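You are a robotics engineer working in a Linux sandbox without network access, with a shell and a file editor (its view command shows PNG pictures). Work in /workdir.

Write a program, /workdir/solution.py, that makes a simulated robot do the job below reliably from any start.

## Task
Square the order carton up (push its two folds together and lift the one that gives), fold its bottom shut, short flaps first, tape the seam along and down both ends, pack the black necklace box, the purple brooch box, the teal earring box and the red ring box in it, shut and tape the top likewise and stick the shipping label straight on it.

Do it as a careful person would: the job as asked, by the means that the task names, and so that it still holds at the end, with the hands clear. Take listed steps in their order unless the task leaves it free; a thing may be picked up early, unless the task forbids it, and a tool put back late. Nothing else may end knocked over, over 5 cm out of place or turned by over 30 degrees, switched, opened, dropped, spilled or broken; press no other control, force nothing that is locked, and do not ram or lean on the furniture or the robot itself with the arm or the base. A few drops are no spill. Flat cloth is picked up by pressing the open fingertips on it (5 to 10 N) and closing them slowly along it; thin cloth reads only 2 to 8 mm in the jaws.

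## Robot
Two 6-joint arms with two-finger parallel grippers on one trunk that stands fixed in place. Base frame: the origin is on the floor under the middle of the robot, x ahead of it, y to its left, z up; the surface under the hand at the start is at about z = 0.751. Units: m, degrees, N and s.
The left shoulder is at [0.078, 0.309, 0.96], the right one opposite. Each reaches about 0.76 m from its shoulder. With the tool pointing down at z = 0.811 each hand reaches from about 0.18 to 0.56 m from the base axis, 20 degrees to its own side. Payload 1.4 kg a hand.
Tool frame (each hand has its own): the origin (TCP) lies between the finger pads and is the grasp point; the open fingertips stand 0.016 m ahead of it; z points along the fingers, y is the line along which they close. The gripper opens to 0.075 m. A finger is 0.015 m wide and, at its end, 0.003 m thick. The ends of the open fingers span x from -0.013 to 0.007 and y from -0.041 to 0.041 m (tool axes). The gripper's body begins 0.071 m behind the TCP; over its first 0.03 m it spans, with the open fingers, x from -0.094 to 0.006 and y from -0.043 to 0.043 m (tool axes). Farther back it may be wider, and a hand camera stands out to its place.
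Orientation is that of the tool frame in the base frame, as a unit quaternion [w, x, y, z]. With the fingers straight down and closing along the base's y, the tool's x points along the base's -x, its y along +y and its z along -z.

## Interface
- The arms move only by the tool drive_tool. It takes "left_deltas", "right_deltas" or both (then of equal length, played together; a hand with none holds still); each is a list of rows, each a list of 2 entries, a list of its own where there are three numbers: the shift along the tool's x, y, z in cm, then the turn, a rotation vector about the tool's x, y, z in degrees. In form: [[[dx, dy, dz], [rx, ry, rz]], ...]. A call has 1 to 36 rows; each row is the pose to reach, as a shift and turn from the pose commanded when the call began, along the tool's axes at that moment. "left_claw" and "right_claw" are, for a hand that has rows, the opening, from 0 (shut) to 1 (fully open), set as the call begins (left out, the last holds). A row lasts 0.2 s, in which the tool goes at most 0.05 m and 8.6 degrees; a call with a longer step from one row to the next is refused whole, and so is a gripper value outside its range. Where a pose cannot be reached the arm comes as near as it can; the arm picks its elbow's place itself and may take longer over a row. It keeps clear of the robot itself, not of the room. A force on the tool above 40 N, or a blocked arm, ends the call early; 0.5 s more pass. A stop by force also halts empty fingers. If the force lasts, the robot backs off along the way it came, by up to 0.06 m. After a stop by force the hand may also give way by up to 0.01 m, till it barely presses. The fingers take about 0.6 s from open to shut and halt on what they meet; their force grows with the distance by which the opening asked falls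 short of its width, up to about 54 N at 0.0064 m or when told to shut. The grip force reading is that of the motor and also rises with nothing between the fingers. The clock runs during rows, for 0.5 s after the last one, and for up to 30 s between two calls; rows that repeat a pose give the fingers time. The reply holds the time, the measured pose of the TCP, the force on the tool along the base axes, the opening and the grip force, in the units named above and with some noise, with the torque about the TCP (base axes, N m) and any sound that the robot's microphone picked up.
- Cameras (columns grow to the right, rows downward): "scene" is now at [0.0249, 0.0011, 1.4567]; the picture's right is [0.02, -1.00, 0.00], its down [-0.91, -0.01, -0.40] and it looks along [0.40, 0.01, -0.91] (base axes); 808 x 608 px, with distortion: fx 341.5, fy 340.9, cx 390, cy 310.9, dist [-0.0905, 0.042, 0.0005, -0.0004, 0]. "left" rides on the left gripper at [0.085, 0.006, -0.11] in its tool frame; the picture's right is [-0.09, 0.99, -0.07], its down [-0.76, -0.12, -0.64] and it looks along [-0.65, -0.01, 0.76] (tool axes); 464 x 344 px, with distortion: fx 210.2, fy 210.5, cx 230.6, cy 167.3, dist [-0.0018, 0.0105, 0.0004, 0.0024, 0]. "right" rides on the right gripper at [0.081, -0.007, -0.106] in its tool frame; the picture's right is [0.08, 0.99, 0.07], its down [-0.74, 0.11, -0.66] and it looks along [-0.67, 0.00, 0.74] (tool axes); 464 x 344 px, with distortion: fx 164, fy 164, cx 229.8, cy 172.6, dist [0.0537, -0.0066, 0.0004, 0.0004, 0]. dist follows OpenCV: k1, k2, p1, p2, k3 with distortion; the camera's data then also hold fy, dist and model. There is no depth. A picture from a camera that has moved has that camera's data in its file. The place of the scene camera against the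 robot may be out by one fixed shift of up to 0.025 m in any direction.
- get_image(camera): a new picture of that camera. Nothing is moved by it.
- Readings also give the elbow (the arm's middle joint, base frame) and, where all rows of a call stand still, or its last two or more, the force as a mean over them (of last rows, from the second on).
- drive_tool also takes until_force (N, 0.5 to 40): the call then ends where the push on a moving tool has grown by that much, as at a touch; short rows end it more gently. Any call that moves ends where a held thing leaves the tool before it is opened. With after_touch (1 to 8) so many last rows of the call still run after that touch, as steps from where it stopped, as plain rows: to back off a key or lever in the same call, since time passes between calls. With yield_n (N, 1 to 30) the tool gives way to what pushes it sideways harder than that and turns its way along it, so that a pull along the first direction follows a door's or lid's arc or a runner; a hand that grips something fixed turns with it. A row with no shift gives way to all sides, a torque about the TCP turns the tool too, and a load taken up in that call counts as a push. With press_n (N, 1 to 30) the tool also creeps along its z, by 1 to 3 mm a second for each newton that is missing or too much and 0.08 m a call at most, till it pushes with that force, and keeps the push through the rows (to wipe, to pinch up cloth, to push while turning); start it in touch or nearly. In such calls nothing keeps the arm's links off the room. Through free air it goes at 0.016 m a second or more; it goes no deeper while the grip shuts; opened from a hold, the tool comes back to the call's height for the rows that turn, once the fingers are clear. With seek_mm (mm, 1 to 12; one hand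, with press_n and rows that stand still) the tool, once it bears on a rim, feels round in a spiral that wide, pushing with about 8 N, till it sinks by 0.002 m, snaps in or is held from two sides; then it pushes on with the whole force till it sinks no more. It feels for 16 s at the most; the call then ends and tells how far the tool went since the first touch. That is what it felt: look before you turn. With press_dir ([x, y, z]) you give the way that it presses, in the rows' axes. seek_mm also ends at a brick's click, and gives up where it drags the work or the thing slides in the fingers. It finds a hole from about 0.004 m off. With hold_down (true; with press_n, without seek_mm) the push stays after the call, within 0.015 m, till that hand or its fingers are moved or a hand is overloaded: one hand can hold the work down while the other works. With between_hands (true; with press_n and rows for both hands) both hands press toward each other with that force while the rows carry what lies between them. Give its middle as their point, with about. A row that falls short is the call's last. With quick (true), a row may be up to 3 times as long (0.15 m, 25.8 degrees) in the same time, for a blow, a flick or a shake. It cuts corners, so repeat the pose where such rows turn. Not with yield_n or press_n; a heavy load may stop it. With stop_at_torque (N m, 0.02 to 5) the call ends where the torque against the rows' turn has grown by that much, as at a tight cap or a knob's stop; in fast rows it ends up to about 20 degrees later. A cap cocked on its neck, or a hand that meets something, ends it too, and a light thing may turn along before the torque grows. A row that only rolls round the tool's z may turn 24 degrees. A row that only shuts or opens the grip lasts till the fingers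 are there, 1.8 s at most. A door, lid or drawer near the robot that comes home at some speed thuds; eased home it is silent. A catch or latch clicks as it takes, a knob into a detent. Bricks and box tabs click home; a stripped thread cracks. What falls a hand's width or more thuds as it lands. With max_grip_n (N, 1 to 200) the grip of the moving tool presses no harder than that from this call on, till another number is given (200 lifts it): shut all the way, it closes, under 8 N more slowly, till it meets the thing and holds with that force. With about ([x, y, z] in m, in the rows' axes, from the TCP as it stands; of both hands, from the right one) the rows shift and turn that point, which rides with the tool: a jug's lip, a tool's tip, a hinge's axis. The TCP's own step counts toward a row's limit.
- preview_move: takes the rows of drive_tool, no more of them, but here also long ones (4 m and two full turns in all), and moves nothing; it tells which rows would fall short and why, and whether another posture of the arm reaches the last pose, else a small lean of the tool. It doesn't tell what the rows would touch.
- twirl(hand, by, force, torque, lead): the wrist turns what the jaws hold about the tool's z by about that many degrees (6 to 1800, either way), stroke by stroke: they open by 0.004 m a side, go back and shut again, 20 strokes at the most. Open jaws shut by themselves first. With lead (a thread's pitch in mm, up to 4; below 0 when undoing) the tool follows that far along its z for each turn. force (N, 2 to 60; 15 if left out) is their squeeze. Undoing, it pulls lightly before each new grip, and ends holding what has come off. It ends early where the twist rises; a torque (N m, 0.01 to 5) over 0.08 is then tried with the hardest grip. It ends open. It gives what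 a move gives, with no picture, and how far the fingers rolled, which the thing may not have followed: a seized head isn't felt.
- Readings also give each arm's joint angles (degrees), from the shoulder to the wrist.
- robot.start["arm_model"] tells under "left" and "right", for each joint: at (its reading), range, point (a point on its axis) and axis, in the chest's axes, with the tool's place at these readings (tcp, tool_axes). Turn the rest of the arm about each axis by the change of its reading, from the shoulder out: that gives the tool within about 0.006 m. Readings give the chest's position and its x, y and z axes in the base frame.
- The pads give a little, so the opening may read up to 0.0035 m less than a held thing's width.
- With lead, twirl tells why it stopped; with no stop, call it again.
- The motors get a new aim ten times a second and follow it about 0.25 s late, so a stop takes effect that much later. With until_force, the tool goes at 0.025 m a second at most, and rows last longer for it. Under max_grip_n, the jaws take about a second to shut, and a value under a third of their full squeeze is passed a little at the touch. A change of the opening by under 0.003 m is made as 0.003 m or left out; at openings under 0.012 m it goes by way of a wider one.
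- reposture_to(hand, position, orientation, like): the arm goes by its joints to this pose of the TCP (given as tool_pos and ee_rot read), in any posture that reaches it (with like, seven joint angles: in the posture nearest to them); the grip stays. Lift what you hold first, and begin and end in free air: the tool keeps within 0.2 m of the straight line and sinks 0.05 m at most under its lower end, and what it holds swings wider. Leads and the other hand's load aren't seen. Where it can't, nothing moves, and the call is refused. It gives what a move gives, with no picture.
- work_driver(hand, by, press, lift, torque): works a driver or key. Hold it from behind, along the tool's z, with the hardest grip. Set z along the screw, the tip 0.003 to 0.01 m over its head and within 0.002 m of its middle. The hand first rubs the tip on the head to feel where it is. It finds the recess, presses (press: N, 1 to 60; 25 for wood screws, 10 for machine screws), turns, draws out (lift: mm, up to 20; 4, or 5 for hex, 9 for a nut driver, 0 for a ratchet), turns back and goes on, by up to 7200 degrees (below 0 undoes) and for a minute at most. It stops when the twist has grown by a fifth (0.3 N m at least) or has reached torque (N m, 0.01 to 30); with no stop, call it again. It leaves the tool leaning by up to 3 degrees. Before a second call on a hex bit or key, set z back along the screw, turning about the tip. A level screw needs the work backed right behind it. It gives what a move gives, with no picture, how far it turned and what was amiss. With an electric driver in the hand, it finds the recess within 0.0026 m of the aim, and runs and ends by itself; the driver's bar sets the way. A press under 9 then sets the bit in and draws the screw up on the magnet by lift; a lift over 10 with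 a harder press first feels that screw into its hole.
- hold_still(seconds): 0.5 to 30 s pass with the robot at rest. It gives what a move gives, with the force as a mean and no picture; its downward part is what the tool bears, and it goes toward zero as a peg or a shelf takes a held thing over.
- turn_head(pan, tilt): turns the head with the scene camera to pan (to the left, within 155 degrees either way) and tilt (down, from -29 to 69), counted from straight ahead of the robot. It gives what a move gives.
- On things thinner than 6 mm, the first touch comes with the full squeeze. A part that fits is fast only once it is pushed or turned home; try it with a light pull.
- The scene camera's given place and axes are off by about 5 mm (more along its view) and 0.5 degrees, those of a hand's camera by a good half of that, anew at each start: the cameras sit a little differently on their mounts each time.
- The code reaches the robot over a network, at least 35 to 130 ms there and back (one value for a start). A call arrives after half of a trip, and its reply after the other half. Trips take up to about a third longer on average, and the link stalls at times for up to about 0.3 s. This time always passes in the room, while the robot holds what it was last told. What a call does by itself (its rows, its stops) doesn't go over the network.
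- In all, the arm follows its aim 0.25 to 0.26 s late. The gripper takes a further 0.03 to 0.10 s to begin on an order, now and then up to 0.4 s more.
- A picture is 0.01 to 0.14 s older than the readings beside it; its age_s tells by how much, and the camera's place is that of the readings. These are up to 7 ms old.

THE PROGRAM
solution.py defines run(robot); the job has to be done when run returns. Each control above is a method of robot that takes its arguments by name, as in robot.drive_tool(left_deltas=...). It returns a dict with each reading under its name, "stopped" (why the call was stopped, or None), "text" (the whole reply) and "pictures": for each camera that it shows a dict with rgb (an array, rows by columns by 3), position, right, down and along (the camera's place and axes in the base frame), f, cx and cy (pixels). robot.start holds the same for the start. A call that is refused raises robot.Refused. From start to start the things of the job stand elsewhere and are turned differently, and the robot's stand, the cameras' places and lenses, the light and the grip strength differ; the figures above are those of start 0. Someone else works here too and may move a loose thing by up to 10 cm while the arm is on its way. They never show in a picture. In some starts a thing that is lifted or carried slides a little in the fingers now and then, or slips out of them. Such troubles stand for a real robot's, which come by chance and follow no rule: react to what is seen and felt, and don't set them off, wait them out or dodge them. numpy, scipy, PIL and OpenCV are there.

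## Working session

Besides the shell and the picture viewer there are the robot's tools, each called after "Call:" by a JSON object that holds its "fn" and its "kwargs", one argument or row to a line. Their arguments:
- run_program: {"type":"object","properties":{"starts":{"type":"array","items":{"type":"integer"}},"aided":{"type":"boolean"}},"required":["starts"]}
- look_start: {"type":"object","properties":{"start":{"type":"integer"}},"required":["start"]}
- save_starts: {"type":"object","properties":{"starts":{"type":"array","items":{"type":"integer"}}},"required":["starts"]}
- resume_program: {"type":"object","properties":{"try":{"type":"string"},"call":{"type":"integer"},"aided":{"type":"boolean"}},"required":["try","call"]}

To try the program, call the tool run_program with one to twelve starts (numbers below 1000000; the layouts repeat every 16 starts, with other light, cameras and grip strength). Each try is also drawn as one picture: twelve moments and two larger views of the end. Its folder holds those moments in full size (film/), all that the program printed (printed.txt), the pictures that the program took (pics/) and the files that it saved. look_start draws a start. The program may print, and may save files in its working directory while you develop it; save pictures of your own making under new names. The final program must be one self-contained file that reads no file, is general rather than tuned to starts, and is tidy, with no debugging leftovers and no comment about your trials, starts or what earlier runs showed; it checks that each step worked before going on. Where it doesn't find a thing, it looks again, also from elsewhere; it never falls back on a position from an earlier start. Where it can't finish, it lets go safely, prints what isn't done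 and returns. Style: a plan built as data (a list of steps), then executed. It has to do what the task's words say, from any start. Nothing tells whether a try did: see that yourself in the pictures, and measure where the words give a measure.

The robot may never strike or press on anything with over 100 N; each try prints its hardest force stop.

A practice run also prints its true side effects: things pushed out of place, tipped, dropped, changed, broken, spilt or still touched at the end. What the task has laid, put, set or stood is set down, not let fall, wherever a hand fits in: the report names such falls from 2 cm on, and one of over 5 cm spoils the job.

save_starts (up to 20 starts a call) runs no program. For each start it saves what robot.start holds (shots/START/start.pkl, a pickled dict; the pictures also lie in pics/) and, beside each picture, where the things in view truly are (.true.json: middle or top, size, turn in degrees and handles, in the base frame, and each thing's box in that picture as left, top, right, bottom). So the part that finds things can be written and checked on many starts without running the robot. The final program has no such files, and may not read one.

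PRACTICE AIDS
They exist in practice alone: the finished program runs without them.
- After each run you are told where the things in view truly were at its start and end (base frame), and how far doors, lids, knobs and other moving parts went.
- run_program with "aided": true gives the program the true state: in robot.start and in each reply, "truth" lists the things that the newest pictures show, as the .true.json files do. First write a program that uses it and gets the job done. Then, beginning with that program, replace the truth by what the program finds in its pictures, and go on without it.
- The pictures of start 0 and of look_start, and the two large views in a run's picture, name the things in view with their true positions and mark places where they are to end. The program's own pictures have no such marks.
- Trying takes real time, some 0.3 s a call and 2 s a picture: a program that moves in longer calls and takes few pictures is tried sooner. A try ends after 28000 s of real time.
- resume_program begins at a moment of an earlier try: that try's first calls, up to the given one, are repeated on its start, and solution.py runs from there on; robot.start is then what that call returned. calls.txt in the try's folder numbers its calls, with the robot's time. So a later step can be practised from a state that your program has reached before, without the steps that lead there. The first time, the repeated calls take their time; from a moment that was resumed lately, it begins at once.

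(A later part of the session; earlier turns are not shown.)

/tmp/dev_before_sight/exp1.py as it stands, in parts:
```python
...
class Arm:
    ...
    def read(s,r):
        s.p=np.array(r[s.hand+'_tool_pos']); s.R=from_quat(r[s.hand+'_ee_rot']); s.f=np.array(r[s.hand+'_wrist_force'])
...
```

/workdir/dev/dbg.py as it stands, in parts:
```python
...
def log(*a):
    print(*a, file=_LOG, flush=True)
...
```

Call:
{"fn": "run_program", "kwargs": {
  "starts": [40,48,49,50,51,52,59,60],
  "aided": true
}}

```text
start 40: the program ran to its end; ended at 890 s after 511 calls; force stops 0; side effects: none; picture: runs/073_start40/film.png
truly, at the start (base frame, m): order carton middle [0.362, -0.164, 0.757], turned -109.0 degrees; black necklace box middle [0.324, 0.234, 0.769], turned 12.0 degrees; order carton inside top [0.322, -0.15, 0.831], turned -109.0 degrees; purple brooch box middle [0.278, 0.08, 0.771], turned -103.0 degrees; teal earring box middle [0.394, 0.107, 0.77], turned -87.0 degrees; red ring box middle [0.402, 0.187, 0.775], turned -79.0 degrees; shipping label middle [0.527, 0.104, 0.83], turned -89.0 degrees; order carton left bottom flap middle [0.297, -0.106, 0.763], turned to 0.0 degrees (shut 90.0, open 0.0); order carton front bottom flap middle [0.283, -0.136, 0.757], turned to 0.0 degrees (shut 90.0, open 0.0); order carton left wall middle [0.373, -0.133, 0.763], turned to 2.0 degrees (shut 90.0, open 0.0); order carton back bottom flap middle [0.235, -0.273, 0.765], turned to 0.0 degrees (shut 90.0, open 0.0); order carton back wall middle [0.314, -0.3, 0.765], turned to 178.0 degrees (shut 90.0, open 0.0); order carton left top flap middle [0.449, -0.159, 0.763], turned to 0.0 degrees (shut 90.0, open 0.0); order carton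 front top flap middle [0.442, -0.191, 0.757], turned to 0.0 degrees (shut 90.0, open 0.0); label feeder middle [0.553, 0.105, 0.793], turned -89.0 degrees; order carton back top flap middle [0.394, -0.328, 0.765], turned to 0.0 degrees (shut 90.0, open 0.0)
truly, at the end (base frame, m): order carton middle [0.42, -0.268, 0.804], turned 132.0 degrees; teal earring box middle [0.543, -0.226, 0.776], turned 41.0 degrees; red ring box middle [0.509, -0.277, 0.781], turned 40.0 degrees; shipping label middle [0.527, 0.104, 0.83], turned -89.0 degrees; order slip middle [0.487, 0.38, 0.755], turned -99.0 degrees; order carton front top flap middle [0.422, -0.265, 0.888], turned to 5.1 degrees (shut 90.0, open 0.0); flower brooch middle [0.481, 0.504, 0.76], turned -178.0 degrees; red tape gun middle [0.491, -0.465, 0.784], turned 32.0 degrees; bead bracelet middle [0.497, 0.604, 0.761]; gift box lid middle [0.611, 0.504, 0.782], turned -175.0 degrees; order carton left top flap middle [0.52, -0.269, 0.856], turned to 78.0 degrees (shut 90.0, open 0.0); gift box middle [0.611, 0.504, 0.77], turned -175.0 degrees; hang tag middle [0.616, 0.379, 0.755], turned -83.0 degrees; order carton left wall middle [0.545, -0.295, 0.804], turned to 88.3 degrees (shut 90.0, open 0.0); order carton right top flap middle [0.427, -0.164, 0.85], turned to 86.3 degrees (shut 90.0, open 0.0); order carton left bottom flap middle [0.52, -0.268, 0.76], turned to 89.7 degrees (shut 90.0, open 0.0)
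truly, parts that move: order carton left bottom flap turns from 90 (shut) to 0 (open) degrees: 0 at the start, 0 to 164 on the way, 89.7 at the end; order carton front bottom flap turns from 90 (shut) to 0 (open) degrees: 0 at the start, -3.7 to 90.4 on the way, 90 at the end; order carton left wall turns from 90 (shut) to 0 (open) degrees: 2 at the start, 2 to 135 on the way, 88.3 at the end; order carton back bottom flap turns from 90 (shut) to 0 (open) degrees: 0 at the start, -5.3 to 90.3 on the way, 90 at the end; order carton back wall turns from 90 (shut) to 0 (open) degrees: 178 at the start, 91.4 to 178 on the way, 91.7 at the end; order carton left top flap turns from 90 (shut) to 0 (open) degrees: 0 at the start, -0.1 to 128.5 on the way, 78 at the end; order carton front top flap turns from 90 (shut) to 0 (open) degrees: 0 at the start, -1.5 to 18.8 on the way, 5.1 at the end; order carton back top flap turns from 90 (shut) to 0 (open) degrees: 0 at the start, -2.5 to 50.6 on the way, 21.3 at the end
TROUBLE 8 trap_short_flaps the near long flap does not hold the short ones down #398
NO 8 is_taped
TROUBLE 8 trap_short_flaps a flap is not between the fingers #422
NO 8 is_taped
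TROUBLE 8 trap_short_flaps a flap is not between the fingers #450
NO 8 is_taped
TROUBLE 8 trap_short_flaps a flap is not between the fingers #478
NO 8 is_taped
TROUBLE 8 trap_short_flaps a flap is not between the fingers #506
GIVEN UP 8

start 48: the program ran to its end; ended at 844 s after 497 calls; force stops 0; side effects: none; picture: runs/073_start48/film.png
truly, at the start (base frame, m): order carton middle [0.407, -0.197, 0.753], turned -122.0 degrees; black necklace box middle [0.35, 0.165, 0.765], turned 89.0 degrees; order carton inside top [0.371, -0.175, 0.827], turned -122.0 degrees; purple brooch box middle [0.334, 0.034, 0.767], turned 172.0 degrees; teal earring box middle [0.469, 0.064, 0.766], turned -102.0 degrees; red ring box middle [0.47, 0.169, 0.771], turned -96.0 degrees; shipping label middle [0.589, 0.061, 0.826], turned -97.0 degrees; order carton back wall middle [0.331, -0.321, 0.761], turned to 178.0 degrees (shut 90.0, open 0.0); order carton back bottom flap middle [0.259, -0.276, 0.761], turned to 0.0 degrees (shut 90.0, open 0.0); order carton left wall middle [0.424, -0.169, 0.759], turned to 2.0 degrees (shut 90.0, open 0.0); order carton front bottom flap middle [0.335, -0.153, 0.753], turned to 0.0 degrees (shut 90.0, open 0.0); order carton back top flap middle [0.403, -0.365, 0.761], turned to 0.0 degrees (shut 90.0, open 0.0); order carton left bottom flap middle [0.355, -0.127, 0.759], turned to 0.0 degrees (shut 90.0, open 0.0); order carton front top flap middle [0.479, -0.241, 0.753], turned to 0.0 degrees (shut 90.0, open 0.0); order carton left top flap middle [0.493, -0.212, 0.759], turned to 0.0 degrees (shut 90.0, open 0.0); red tape gun middle [0.433, -0.507, 0.78], turned 7.0 degrees
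truly, at the end (base frame, m): order carton middle [0.424, -0.164, 0.8], turned 106.0 degrees; order carton inside top [0.495, -0.144, 0.758], turned 106.0 degrees; teal earring box middle [0.551, -0.185, 0.772], turned 10.0 degrees; red ring box middle [0.5, -0.209, 0.777], turned 104.0 degrees; shipping label middle [0.589, 0.061, 0.826], turned -97.0 degrees; red tape gun middle [0.436, -0.512, 0.78], turned 22.0 degrees; order slip middle [0.59, 0.346, 0.752], turned -51.0 degrees; flower brooch middle [0.607, 0.462, 0.756], turned 173.0 degrees; bracelet sleeve middle [0.523, -0.737, 0.757], turned -97.0 degrees; order carton left top flap middle [0.515, -0.211, 0.846], turned to 87.1 degrees (shut 90.0, open 0.0); order carton front top flap middle [0.452, -0.156, 0.87], turned to 52.2 degrees (shut 90.0, open 0.0); bead bracelet middle [0.639, 0.559, 0.757]
truly, parts that move: order carton back wall turns from 90 (shut) to 0 (open) degrees: 178 at the start, 81.1 to 178 on the way, 90.1 at the end; order carton back bottom flap turns from 90 (shut) to 0 (open) degrees: 0 at the start, -7.4 to 90.3 on the way, 90 at the end; order carton left wall turns from 90 (shut) to 0 (open) degrees: 2 at the start, 2 to 135 on the way, 89.9 at the end; order carton front bottom flap turns from 90 (shut) to 0 (open) degrees: 0 at the start, -5.4 to 90.4 on the way, 90 at the end; order carton back top flap turns from 90 (shut) to 0 (open) degrees: 0 at the start, -3.8 to 50.9 on the way, 21.4 at the end; order carton left bottom flap turns from 90 (shut) to 0 (open) degrees: 0 at the start, 0 to 164.2 on the way, 89.7 at the end; order carton front top flap turns from 90 (shut) to 0 (open) degrees: 0 at the start, -1.3 to 90.3 on the way, 52.2 at the end; order carton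 left top flap turns from 90 (shut) to 0 (open) degrees: 0 at the start, -0.4 to 128.5 on the way, 87.1 at the end
TROUBLE 8 trap_short_flaps the near long flap does not hold the short ones down #401
NO 8 is_taped
TROUBLE 8 trap_short_flaps a flap is not between the fingers #425
NO 8 is_taped
TROUBLE 8 tape_seam no tape runs off the gun #472
NO 8 is_taped
TROUBLE 8 fold_long_flaps the left arm is too short for a move #491
NO 8 is_taped
TROUBLE 8 fold_long_flaps the left arm is too short for a move #496
GIVEN UP 8

start 49: the program ran to its end; ended at 845 s after 486 calls; force stops 0; side effects: order ring was dropped, not set down; picture: runs/073_start49/film.png
truly, at the start (base frame, m): order carton middle [0.395, -0.194, 0.748], turned -89.0 degrees; black necklace box middle [0.345, 0.16, 0.76], turned -179.0 degrees; order carton inside top [0.353, -0.194, 0.822], turned -89.0 degrees; purple brooch box middle [0.308, 0.044, 0.762], turned -125.0 degrees; teal earring box middle [0.43, 0.061, 0.761], turned -117.0 degrees; red ring box middle [0.457, 0.141, 0.766], turned -132.0 degrees; shipping label middle [0.533, 0.03, 0.822], turned -90.0 degrees; order carton left bottom flap middle [0.314, -0.162, 0.754], turned to 0.0 degrees (shut 90.0, open 0.0); order carton front bottom flap middle [0.311, -0.195, 0.748], turned to 0.0 degrees (shut 90.0, open 0.0); order carton left wall middle [0.395, -0.161, 0.754], turned to 2.0 degrees (shut 90.0, open 0.0); order carton back bottom flap middle [0.313, -0.34, 0.756], turned to 0.0 degrees (shut 90.0, open 0.0); order carton back wall middle [0.397, -0.339, 0.756], turned to 178.0 degrees (shut 90.0, open 0.0); order carton left top flap middle [0.475, -0.16, 0.754], turned to 0.0 degrees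 (shut 90.0, open 0.0); order carton front top flap middle [0.479, -0.193, 0.748], turned to 0.0 degrees (shut 90.0, open 0.0); order carton back top flap middle [0.481, -0.337, 0.756], turned to 0.0 degrees (shut 90.0, open 0.0); flower brooch middle [0.569, 0.436, 0.751], turned 174.0 degrees
truly, at the end (base frame, m): order carton middle [0.397, -0.263, 0.795], turned 132.0 degrees; red ring box middle [0.448, -0.165, 0.804], turned -31.0 degrees; shipping label middle [0.431, -0.23, 0.844], turned -137.0 degrees; red tape gun middle [0.447, -0.507, 0.775], turned 23.0 degrees; order carton front top flap middle [0.425, -0.239, 0.843], turned to 90.3 degrees (shut 90.0, open 0.0); flower brooch middle [0.569, 0.436, 0.751], turned 174.0 degrees; order slip middle [0.569, 0.321, 0.747], turned -91.0 degrees; order carton left top flap middle [0.5, -0.266, 0.839], turned to 90.0 degrees (shut 90.0, open 0.0); bead bracelet middle [0.599, 0.534, 0.753]; order carton left wall middle [0.524, -0.293, 0.795], turned to 90.3 degrees (shut 90.0, open 0.0); order carton right top flap middle [0.406, -0.162, 0.839], turned to 89.9 degrees (shut 90.0, open 0.0); order carton back top flap middle [0.481, -0.189, 0.843], turned to 90.2 degrees (shut 90.0, open 0.0); bracelet sleeve middle [0.506, -0.763, 0.752], turned -96.0 degrees; gift box lid middle [0.698, 0.419, 0.773], turned 177.0 degrees; order carton right wall middle [0.381, -0.135, 0.795], turned to 90.3 degrees (shut 90.0, open 0.0)
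truly, parts that move: order carton left bottom flap turns from 90 (shut) to 0 (open) degrees: 0 at the start, 0 to 163.6 on the way, 89.7 at the end; order carton front bottom flap turns from 90 (shut) to 0 (open) degrees: 0 at the start, -5.9 to 90.4 on the way, 90.2 at the end; order carton left wall turns from 90 (shut) to 0 (open) degrees: 2 at the start, 2 to 135 on the way, 90.3 at the end; order carton back bottom flap turns from 90 (shut) to 0 (open) degrees: 0 at the start, -11 to 90.3 on the way, 90.2 at the end; order carton back wall turns from 90 (shut) to 0 (open) degrees: 178 at the start, 45 to 178 on the way, 89.7 at the end; order carton left top flap turns from 90 (shut) to 0 (open) degrees: 0 at the start, -0.1 to 130.7 on the way, 90 at the end; order carton front top flap turns from 90 (shut) to 0 (open) degrees: 0 at the start, -0.4 to 90.3 on the way, 90.3 at the end; order carton back top flap turns from 90 (shut) to 0 (open) degrees: 0 at the start, -1.6 to 90.3 on the way, 90.2 at the end
TROUBLE 7 pack_box the red ring box is not between the fingers #323
ALL DONE

start 50: the program ran to its end; ended at 930 s after 561 calls; force stops 0; side effects: none; picture: runs/073_start50/film.png
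truly, at the start (base frame, m): order carton middle [0.402, -0.263, 0.756], turned -14.0 degrees; black necklace box middle [0.342, 0.07, 0.769], turned -110.0 degrees; order carton inside top [0.392, -0.304, 0.83], turned -14.0 degrees; purple brooch box middle [0.332, -0.029, 0.771], turned 73.0 degrees; teal earring box middle [0.425, -0.071, 0.77], turned -86.0 degrees; red ring box middle [0.472, 0.055, 0.775], turned -76.0 degrees; shipping label middle [0.575, -0.05, 0.83], turned -101.0 degrees; order carton left bottom flap middle [0.351, -0.333, 0.762], turned to 0.0 degrees (shut 90.0, open 0.0); order carton front bottom flap middle [0.381, -0.345, 0.756], turned to 0.0 degrees (shut 90.0, open 0.0); order carton left wall middle [0.37, -0.255, 0.762], turned to 2.0 degrees (shut 90.0, open 0.0); order carton left top flap middle [0.389, -0.177, 0.762], turned to 0.0 degrees (shut 90.0, open 0.0); order carton front top flap middle [0.422, -0.181, 0.756], turned to 0.0 degrees (shut 90.0, open 0.0); order carton back bottom flap middle [0.522, -0.379, 0.765], turned to 0.0 degrees (shut 90.0, open 0.0); order carton back wall middle [0.542, -0.298, 0.765], turned to 178.0 degrees (shut 90.0, open 0.0); flower brooch middle [0.557, 0.351, 0.76], turned 176.0 degrees; order carton back top flap middle [0.562, -0.216, 0.765], turned to 0.0 degrees (shut 90.0, open 0.0)
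truly, at the end (base frame, m): order carton middle [0.413, -0.266, 0.804], turned 133.0 degrees; black necklace box middle [0.411, -0.219, 0.775], turned 37.0 degrees; order carton inside top [0.468, -0.216, 0.762], turned 133.0 degrees; teal earring box middle [0.531, -0.226, 0.776], turned 37.0 degrees; red ring box middle [0.498, -0.273, 0.781], turned 132.0 degrees; shipping label middle [0.575, -0.05, 0.83], turned -101.0 degrees; order carton front top flap middle [0.415, -0.264, 0.888], turned to 4.1 degrees (shut 90.0, open 0.0); red tape gun middle [0.426, -0.607, 0.784], turned 15.0 degrees; flower brooch middle [0.557, 0.351, 0.76], turned 176.0 degrees; bead bracelet middle [0.583, 0.449, 0.761]; order carton left top flap middle [0.514, -0.267, 0.856], turned to 77.9 degrees (shut 90.0, open 0.0); order slip middle [0.557, 0.229, 0.755], turned -62.0 degrees; order carton left wall middle [0.539, -0.293, 0.804], turned to 88.3 degrees (shut 90.0, open 0.0); order carton right top flap middle [0.42, -0.162, 0.85], turned to 86.2 degrees (shut 90.0, open 0.0); order carton left bottom flap middle [0.513, -0.266, 0.76], turned to 89.7 degrees (shut 90.0, open 0.0); order carton back top flap middle [0.51, -0.172, 0.886], turned to 21.1 degrees (shut 90.0, open 0.0)
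truly, parts that move: order carton left bottom flap turns from 90 (shut) to 0 (open) degrees: 0 at the start, 0 to 164.6 on the way, 89.7 at the end; order carton front bottom flap turns from 90 (shut) to 0 (open) degrees: 0 at the start, -4 to 90.4 on the way, 90 at the end; order carton left wall turns from 90 (shut) to 0 (open) degrees: 2 at the start, 2 to 135 on the way, 88.3 at the end; order carton left top flap turns from 90 (shut) to 0 (open) degrees: 0 at the start, -0.7 to 128.5 on the way, 77.9 at the end; order carton front top flap turns from 90 (shut) to 0 (open) degrees: 0 at the start, -0.7 to 20.9 on the way, 4.1 at the end; order carton back bottom flap turns from 90 (shut) to 0 (open) degrees: 0 at the start, -12.5 to 90.3 on the way, 90 at the end; order carton back wall turns from 90 (shut) to 0 (open) degrees: 178 at the start, 45 to 178 on the way, 91.7 at the end; order carton back top flap turns from 90 (shut) to 0 (open) degrees: 0 at the start, -1.5 to 50.6 on the way, 21.1 at the end
TROUBLE 5 pack_box a move was stopped (stopped in row 4 (right hand): the held thing left the tool; the commanded pose is now the measured one) #298
TROUBLE 5 let_go the purple brooch box is not between the fingers #302
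NO 5 is_packed
TROUBLE 8 trap_short_flaps the near long flap does not hold the short ones down #439
NO 8 is_taped
TROUBLE 8 trap_short_flaps a flap is not between the fingers #463
NO 8 is_taped
TROUBLE 8 trap_short_flaps a flap is not between the fingers #491
NO 8 is_taped
TROUBLE 8 trap_short_flaps a flap is not between the fingers #528
NO 8 is_taped
TROUBLE 8 trap_short_flaps a flap is not between the fingers #556
GIVEN UP 8

start 51: the program ran to its end; ended at 803 s after 503 calls; force stops 0; side effects: none; picture: runs/073_start51/film.png
truly, at the start (base frame, m): order carton middle [0.466, -0.13, 0.746], turned -87.0 degrees; black necklace box middle [0.392, 0.201, 0.759], turned -120.0 degrees; order carton inside top [0.424, -0.132, 0.82], turned -87.0 degrees; purple brooch box middle [0.351, 0.082, 0.761], turned -90.0 degrees; teal earring box middle [0.457, 0.096, 0.76], turned -101.0 degrees; red ring box middle [0.498, 0.204, 0.765], turned -83.0 degrees; shipping label middle [0.595, 0.101, 0.82], turned -95.0 degrees; order carton left bottom flap middle [0.384, -0.101, 0.752], turned to 0.0 degrees (shut 90.0, open 0.0); order carton front bottom flap middle [0.382, -0.133, 0.746], turned to 0.0 degrees (shut 90.0, open 0.0); order carton left wall middle [0.465, -0.097, 0.752], turned to 2.0 degrees (shut 90.0, open 0.0); order carton back bottom flap middle [0.389, -0.278, 0.755], turned to 0.0 degrees (shut 90.0, open 0.0); order carton back wall middle [0.473, -0.274, 0.755], turned to 178.0 degrees (shut 90.0, open 0.0); order carton left top flap middle [0.545, -0.093, 0.752], turned to 0.0 degrees (shut 90.0, open 0.0); order carton front top flap middle [0.55, -0.126, 0.746], turned to 0.0 degrees (shut 90.0, open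 0.0); order carton back top flap middle [0.557, -0.271, 0.755], turned to 0.0 degrees (shut 90.0, open 0.0); flower brooch middle [0.588, 0.503, 0.75], turned -180.0 degrees
truly, at the end (base frame, m): order carton middle [0.424, -0.155, 0.794], turned 105.0 degrees; order carton inside top [0.496, -0.136, 0.752], turned 105.0 degrees; teal earring box middle [0.551, -0.178, 0.766], turned 11.0 degrees; red ring box middle [0.498, -0.203, 0.771], turned 104.0 degrees; shipping label middle [0.595, 0.101, 0.82], turned -95.0 degrees; flower brooch middle [0.588, 0.503, 0.75], turned -180.0 degrees; order slip middle [0.595, 0.382, 0.745], turned -68.0 degrees; red tape gun middle [0.555, -0.455, 0.774], turned 38.0 degrees; bead bracelet middle [0.608, 0.603, 0.751]; order carton left top flap middle [0.514, -0.203, 0.84], turned to 87.1 degrees (shut 90.0, open 0.0); order carton front top flap middle [0.452, -0.148, 0.864], turned to 52.2 degrees (shut 90.0, open 0.0); order carton left wall middle [0.523, -0.239, 0.794], turned to 89.9 degrees (shut 90.0, open 0.0)
truly, parts that move: order carton left bottom flap turns from 90 (shut) to 0 (open) degrees: 0 at the start, -0.4 to 163.4 on the way, 89.7 at the end; order carton front bottom flap turns from 90 (shut) to 0 (open) degrees: 0 at the start, -4.6 to 90.4 on the way, 90 at the end; order carton left wall turns from 90 (shut) to 0 (open) degrees: 2 at the start, 2 to 135 on the way, 89.9 at the end; order carton back bottom flap turns from 90 (shut) to 0 (open) degrees: 0 at the start, -7.2 to 90.3 on the way, 90 at the end; order carton back wall turns from 90 (shut) to 0 (open) degrees: 178 at the start, 45 to 178 on the way, 90.1 at the end; order carton left top flap turns from 90 (shut) to 0 (open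) degrees: 0 at the start, -0.3 to 128.5 on the way, 87.1 at the end; order carton front top flap turns from 90 (shut) to 0 (open) degrees: 0 at the start, -0.5 to 90.3 on the way, 52.2 at the end; order carton back top flap turns from 90 (shut) to 0 (open) degrees: 0 at the start, -3.5 to 50.6 on the way, 21 at the end
TROUBLE 2 put_gun_back a move was stopped (stopped in row 5 (right hand): the held thing left the tool; the commanded pose is now the measured one) #183
TROUBLE 8 trap_short_flaps the near long flap does not hold the short ones down #396
NO 8 is_taped
TROUBLE 8 trap_short_flaps a flap is not between the fingers #420
NO 8 is_taped
TROUBLE 8 tape_seam no tape runs off the gun #478
NO 8 is_taped
TROUBLE 8 fold_long_flaps the left arm is too short for a move #497
NO 8 is_taped
TROUBLE 8 fold_long_flaps the left arm is too short for a move #502
GIVEN UP 8

start 52: the program ran to its end; ended at 911 s after 541 calls; force stops 0; side effects: none; picture: runs/073_start52/film.png
truly, at the start (base frame, m): order carton middle [0.477, -0.191, 0.746], turned -85.0 degrees; black necklace box middle [0.321, 0.123, 0.758], turned 115.0 degrees; order carton inside top [0.435, -0.195, 0.82], turned -85.0 degrees; purple brooch box middle [0.253, 0.003, 0.76], turned 168.0 degrees; teal earring box middle [0.393, 0.051, 0.759], turned -87.0 degrees; red ring box middle [0.445, 0.149, 0.764], turned -36.0 degrees; shipping label middle [0.531, 0.06, 0.82], turned -84.0 degrees; order carton left bottom flap middle [0.393, -0.166, 0.752], turned to 0.0 degrees (shut 90.0, open 0.0); order carton front bottom flap middle [0.393, -0.199, 0.746], turned to 0.0 degrees (shut 90.0, open 0.0); order carton left wall middle [0.474, -0.159, 0.752], turned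 to 2.0 degrees (shut 90.0, open 0.0); order carton back bottom flap middle [0.407, -0.343, 0.754], turned to 0.0 degrees (shut 90.0, open 0.0); flower brooch middle [0.46, 0.455, 0.749], turned -174.0 degrees; order carton back wall middle [0.491, -0.335, 0.754], turned to 178.0 degrees (shut 90.0, open 0.0); order slip middle [0.482, 0.333, 0.745], turned -69.0 degrees; order carton left top flap middle [0.554, -0.151, 0.752], turned to 0.0 degrees (shut 90.0, open 0.0); bead bracelet middle [0.469, 0.557, 0.751]
truly, at the end (base frame, m): order carton middle [0.415, -0.266, 0.793], turned 132.0 degrees; black necklace box middle [0.413, -0.218, 0.765], turned -144.0 degrees; order carton inside top [0.47, -0.216, 0.751], turned 132.0 degrees; teal earring box middle [0.536, -0.224, 0.766], turned 39.0 degrees; red ring box middle [0.5, -0.274, 0.771], turned 130.0 degrees; shipping label middle [0.531, 0.06, 0.82], turned -84.0 degrees; flower brooch middle [0.46, 0.455, 0.749], turned -174.0 degrees; order carton front top flap middle [0.414, -0.266, 0.878], turned to -0.7 degrees (shut 90.0, open 0.0); order slip middle [0.482, 0.333, 0.745], turned -69.0 degrees; bead bracelet middle [0.469, 0.557, 0.751]; red tape gun middle [0.498, -0.513, 0.773], turned 29.0 degrees; gift box lid middle [0.589, 0.464, 0.771], turned -171.0 degrees; gift box middle [0.589, 0.464, 0.759], turned -171.0 degrees; order carton left top flap middle [0.515, -0.268, 0.846], turned to 76.9 degrees (shut 90.0, open 0.0); hang tag middle [0.603, 0.34, 0.745], turned -79.0 degrees; paid stamp middle [0.607, 0.581, 0.78], turned -84.0 degrees
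truly, parts that move: order carton left bottom flap turns from 90 (shut) to 0 (open) degrees: 0 at the start, -0.1 to 164.8 on the way, 89.7 at the end; order carton front bottom flap turns from 90 (shut) to 0 (open) degrees: 0 at the start, -4.4 to 90.4 on the way, 90 at the end; order carton left wall turns from 90 (shut) to 0 (open) degrees: 2 at the start, 2 to 135 on the way, 87.9 at the end; order carton back bottom flap turns from 90 (shut) to 0 (open) degrees: 0 at the start, -6.2 to 90.3 on the way, 90 at the end; order carton back wall turns from 90 (shut) to 0 (open) degrees: 178 at the start, 45 to 178 on the way, 92.1 at the end; order carton left top flap turns from 90 (shut) to 0 (open) degrees: 0 at the start, 0 to 128.5 on the way, 76.9 at the end; order carton front top flap turns from 90 (shut) to 0 (open) degrees: 0 at the start, -1.2 to 11.4 on the way, -0.7 at the end; eyelet press lever turns from 0 (shut) to 50 (open) degrees: -0 at the start, -0 to -0 on the way, -0 at the end
TROUBLE 6 pack_box the teal earring box is not between the fingers #303
NO 6 is_packed
TROUBLE 8 trap_short_flaps the near long flap does not hold the short ones down #419
NO 8 is_taped
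TROUBLE 8 trap_short_flaps a flap is not between the fingers #443
NO 8 is_taped
TROUBLE 8 trap_short_flaps a flap is not between the fingers #471
NO 8 is_taped
TROUBLE 8 trap_short_flaps a flap is not between the fingers #499
NO 8 is_taped
TROUBLE 8 trap_short_flaps a flap is not between the fingers #536
GIVEN UP 8

start 59: the program ran to its end; ended at 1027 s after 588 calls; force stops 0; side effects: none; picture: runs/073_start59/film.png
truly, at the start (base frame, m): black necklace box middle [0.503, 0.251, 0.767], turned 124.0 degrees; order carton inside top [0.503, -0.051, 0.829], turned -135.0 degrees; purple brooch box middle [0.437, 0.131, 0.769], turned 19.0 degrees; teal earring box middle [0.532, 0.101, 0.768], turned -110.0 degrees; red ring box middle [0.6, 0.167, 0.773], turned -106.0 degrees; shipping label middle [0.689, 0.095, 0.828], turned -95.0 degrees; order carton back bottom flap middle [0.371, -0.123, 0.763], turned to 0.0 degrees (shut 90.0, open 0.0); order carton right bottom flap middle [0.35, -0.149, 0.757], turned to -0.0 degrees (shut 90.0, open 0.0); order carton back wall middle [0.431, -0.183, 0.763], turned to 178.0 degrees (shut 90.0, open 0.0); order carton front bottom flap middle [0.474, -0.021, 0.755], turned to 0.0 degrees (shut 90.0, open 0.0); order carton left bottom flap middle [0.499, 0.0, 0.761], turned to 0.0 degrees (shut 90.0, open 0.0); order carton back top flap middle [0.49, -0.242, 0.763], turned to 0.0 degrees (shut 90.0, open 0.0); order carton left wall middle [0.556, -0.057, 0.761], turned to 2.0 degrees (shut 90.0, open 0.0); order carton front top flap middle [0.593, -0.14, 0.755], turned to 0.0 degrees (shut 90.0, open 0.0); order carton left top flap middle [0.613, -0.114, 0.761], turned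 to 0.0 degrees (shut 90.0, open 0.0)
truly, at the end (base frame, m): order carton middle [0.416, -0.301, 0.802], turned 127.0 degrees; teal earring box middle [0.537, -0.273, 0.774], turned 32.0 degrees; red ring box middle [0.5, -0.317, 0.779], turned 36.0 degrees; shipping label middle [0.689, 0.095, 0.828], turned -95.0 degrees; order carton front top flap middle [0.418, -0.299, 0.886], turned to 4.4 degrees (shut 90.0, open 0.0); order carton left top flap middle [0.515, -0.312, 0.854], turned to 77.7 degrees (shut 90.0, open 0.0); order carton left wall middle [0.538, -0.34, 0.802], turned to 88.2 degrees (shut 90.0, open 0.0); order carton right top flap middle [0.432, -0.198, 0.848], turned to 86.4 degrees (shut 90.0, open 0.0); red tape gun middle [0.556, -0.455, 0.782], turned 39.0 degrees; order carton back top flap middle [0.521, -0.216, 0.884], turned to 21.0 degrees (shut 90.0, open 0.0); order carton left bottom flap middle [0.515, -0.311, 0.758], turned to 89.7 degrees (shut 90.0, open 0.0); order carton right wall middle [0.41, -0.17, 0.802], turned to 88.2 degrees (shut 90.0, open 0.0)
truly, parts that move: order carton back bottom flap turns from 90 (shut) to 0 (open) degrees: 0 at the start, -6.2 to 90.3 on the way, 90 at the end; order carton right bottom flap turns from 90 (shut) to 0 (open) degrees: -0 at the start, -1.4 to 168.9 on the way, 89.7 at the end; order carton back wall turns from 90 (shut) to 0 (open) degrees: 178 at the start, 45 to 178 on the way, 91.8 at the end; order carton front bottom flap turns from 90 (shut) to 0 (open) degrees: 0 at the start, -5.7 to 90.4 on the way, 90 at the end; order carton left bottom flap turns from 90 (shut) to 0 (open) degrees: 0 at the start, 0 to 164.5 on the way, 89.7 at the end; order carton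 back top flap turns from 90 (shut) to 0 (open) degrees: 0 at the start, -1.9 to 50.5 on the way, 21 at the end; order carton left wall turns from 90 (shut) to 0 (open) degrees: 2 at the start, 2 to 135 on the way, 88.2 at the end; order carton front top flap turns from 90 (shut) to 0 (open) degrees: 0 at the start, -1 to 17.4 on the way, 4.4 at the end
TROUBLE 7 pack_box the red ring box is not between the fingers #369
NO 7 is_packed
TROUBLE 8 trap_short_flaps the near long flap does not hold the short ones down #475
NO 8 is_taped
TROUBLE 8 trap_short_flaps a flap is not between the fingers #499
NO 8 is_taped
TROUBLE 8 trap_short_flaps a flap is not between the fingers #527
NO 8 is_taped
TROUBLE 8 trap_short_flaps a flap is not between the fingers #555
NO 8 is_taped
TROUBLE 8 trap_short_flaps a flap is not between the fingers #583
GIVEN UP 8

start 60: the program ran to its end; ended at 935 s after 564 calls; force stops 0; side effects: none; picture: runs/073_start60/film.png
truly, at the start (base frame, m): black necklace box middle [0.356, 0.255, 0.756], turned -67.0 degrees; order carton inside top [0.46, -0.052, 0.817], turned -98.0 degrees; purple brooch box middle [0.378, 0.132, 0.758], turned -14.0 degrees; teal earring box middle [0.491, 0.148, 0.757], turned -79.0 degrees; red ring box middle [0.484, 0.244, 0.762], turned -101.0 degrees; shipping label middle [0.602, 0.173, 0.817], turned -91.0 degrees; order carton back bottom flap middle [0.4, -0.19, 0.752], turned to 0.0 degrees (shut 90.0, open 0.0); order carton front bottom flap middle [0.419, -0.046, 0.743], turned to 0.0 degrees (shut 90.0, open 0.0); order carton left bottom flap middle [0.426, -0.014, 0.749], turned to 0.0 degrees (shut 90.0, open 0.0); order carton back wall middle [0.483, -0.201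, 0.752], turned to 178.0 degrees (shut 90.0, open 0.0); order carton left wall middle [0.506, -0.025, 0.749], turned to 2.0 degrees (shut 90.0, open 0.0); label feeder middle [0.628, 0.172, 0.779], turned -91.0 degrees; order slip middle [0.56, 0.454, 0.742], turned -145.0 degrees; order carton back top flap middle [0.567, -0.212, 0.752], turned to 0.0 degrees (shut 90.0, open 0.0); order carton front top flap middle [0.586, -0.069, 0.743], turned to 0.0 degrees (shut 90.0, open 0.0); order carton left top flap middle [0.587, -0.036, 0.749], turned to 0.0 degrees (shut 90.0, open 0.0)
truly, at the end (base frame, m): order carton middle [0.416, -0.265, 0.791], turned 134.0 degrees; black necklace box middle [0.415, -0.219, 0.762], turned -141.0 degrees; teal earring box middle [0.533, -0.222, 0.763], turned 40.0 degrees; red ring box middle [0.499, -0.273, 0.768], turned 133.0 degrees; shipping label middle [0.602, 0.173, 0.817], turned -91.0 degrees; order carton front top flap middle [0.418, -0.262, 0.875], turned to 4.8 degrees (shut 90.0, open 0.0); order slip middle [0.56, 0.454, 0.742], turned -145.0 degrees; order carton left top flap middle [0.516, -0.263, 0.843], turned to 77.8 degrees (shut 90.0, open 0.0); flower brooch middle [0.552, 0.572, 0.747], turned -175.0 degrees; order carton right top flap middle [0.42, -0.161, 0.837], turned to 86.0 degrees (shut 90.0, open 0.0); order carton left wall middle [0.542, -0.289, 0.791], turned to 88.4 degrees (shut 90.0, open 0.0); order carton back top flap middle [0.511, -0.168, 0.873], turned to 20.6 degrees (shut 90.0, open 0.0); order carton left bottom flap middle [0.516, -0.263, 0.747], turned to 89.7 degrees (shut 90.0, open 0.0); order carton right wall middle [0.394, -0.135, 0.791], turned to 88.4 degrees (shut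 90.0, open 0.0); red tape gun middle [0.616, -0.429, 0.771], turned 40.0 degrees; bead bracelet middle [0.564, 0.673, 0.748]
truly, parts that move: order carton back bottom flap turns from 90 (shut) to 0 (open) degrees: 0 at the start, -6.2 to 90.3 on the way, 90 at the end; order carton front bottom flap turns from 90 (shut) to 0 (open) degrees: 0 at the start, -1.1 to 90.4 on the way, 90 at the end; order carton left bottom flap turns from 90 (shut) to 0 (open) degrees: 0 at the start, 0 to 165.6 on the way, 89.7 at the end; order carton back wall turns from 90 (shut) to 0 (open) degrees: 178 at the start, 45 to 178 on the way, 91.6 at the end; order carton left wall turns from 90 (shut) to 0 (open) degrees: 2 at the start, 2 to 135 on the way, 88.4 at the end; order carton back top flap turns from 90 (shut) to 0 (open) degrees: 0 at the start, -2.4 to 50.3 on the way, 20.6 at the end; order carton front top flap turns from 90 (shut) to 0 (open) degrees: 0 at the start, -0.5 to 21.6 on the way, 4.8 at the end; order carton left top flap turns from 90 (shut) to 0 (open) degrees: 0 at the start, -0.2 to 128.5 on the way, 77.8 at the end
TROUBLE 6 pack_box the teal earring box is not between the fingers #297
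NO 6 is_packed
TROUBLE 8 trap_short_flaps the near long flap does not hold the short ones down #433
NO 8 is_taped
TROUBLE 8 trap_short_flaps a flap is not between the fingers #466
NO 8 is_taped
TROUBLE 8 trap_short_flaps a flap is not between the fingers #494
NO 8 is_taped
TROUBLE 8 trap_short_flaps a flap is not between the fingers #522
NO 8 is_taped
TROUBLE 8 trap_short_flaps a flap is not between the fingers #559
GIVEN UP 8
```

```bash
cd /workdir; ./lg 73/40 "8 2" 25 195 | grep -v PIC | sed 's/ g0.0//g; s/ t=[0-9]*//; s/ t90//; s/C\[[^ ]* y[0-9]*//' | tail -n +8; python3 - <<'EOF'
import glob,re
for d in sorted(glob.glob('/workdir/runs/073_*')):
    L=open(d+'/log.txt').read()
    print(d[-7:], re.findall(r'CHECKPOINT fold_short_flaps \S+ s (\d+)', L)[:2], end='; ')
EOF
```

```text
#381 r[415 -171 865] e[-3 4 8] f[0 0 -7] ltf=88 rtf=88
#382 l[426 -125 899] e[-1 -1 1] f[-1 1 -4] g2.1  ktf=34 ltf=100 rtf=107
#383 r[409 -169 945] e[0 1 -1] f[0 0 0]  ltf=81 rtf=88
#384 r[364 -285 918] e[-1 0 0] f[0 0 0]
#385 l[418 -133 890] e[-1 -1 2] f[0 0 -4] g2.0 r[380 -270 917] e[0 1 -1] f[0 0 0] ktf=48 ltf=84 rtf=89
#386 l[418 -133 889] e[-1 -1 1] f[-2 -3 -4] g2.0 r[391 -261 913] e[-2 -2 -2] f[5 4 -2]  ftf=6 ktf=49 kw=92 ltf=85 rw=88
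#387 l[421 -130 889] e[2 2 1] f[-3 -5 -4] g2.1 r[400 -252 907] e[-2 -2 -1] f[6 6 -3]  ftf=13 rtf=88
#388 l[422 -126 889] e[3 6 0] f[-2 -8 -5] g2.1 r[407 -248 892] e[-4 -6 -8] f[6 7 -4]  ftf=19 ktf=50 ltf=86
#389 l[428 -120 889] e[9 11 0] f[-3 -7 -5] g2.1 r[410 -245 878] e[-9 -9 -13] f[7 7 -4]  ftf=17
#390 l[430 -117 888] e[11 14 0] f[-2 -7 -5] g2.1 r[407 -243 857] e[-14 -11 -20] f[5 6 -3]  ftf=6 ktf=51
#391 l[430 -117 887] e[11 15 -1] f[-2 -6 -5] g2.1 r[407 -243 849] e[-15 -10 -15] f[5 6 -2]
#392 l[432 -116 888] e[12 16 -1] f[0 -4 -5] g2.1 r[393 -254 916] e[-4 1 -4] f[-1 -1 1]  ktf=50
#393 l[448 -105 907] e[6 6 0] f[0 -1 -1] g2.0  ktf=14 ltf=80 rtf=85
#394 l[445 -108 905] e[3 3 -1] f[-2 1 0] g25.0 ktf=16 ltf=79
#395 l[436 -117 943] e[1 0 -2] f[-2 2 1] g25.0 ktf=17 lw=88 rtf=86
#396 r[267 -505 1017] e[0 -1 -1] f[0 0 1] ktf=18
#397 l[322 421 1017] e[1 0 -1] f[0 0 2] g25.0
start40 ['120', '374']; start48 ['114', '377']; start49 ['120', '362']; start50 ['142', '415']; start51 ['102', '372']; start52 ['126', '395']; start59 ['150', '451']; start60 ['111', '409']; 
```

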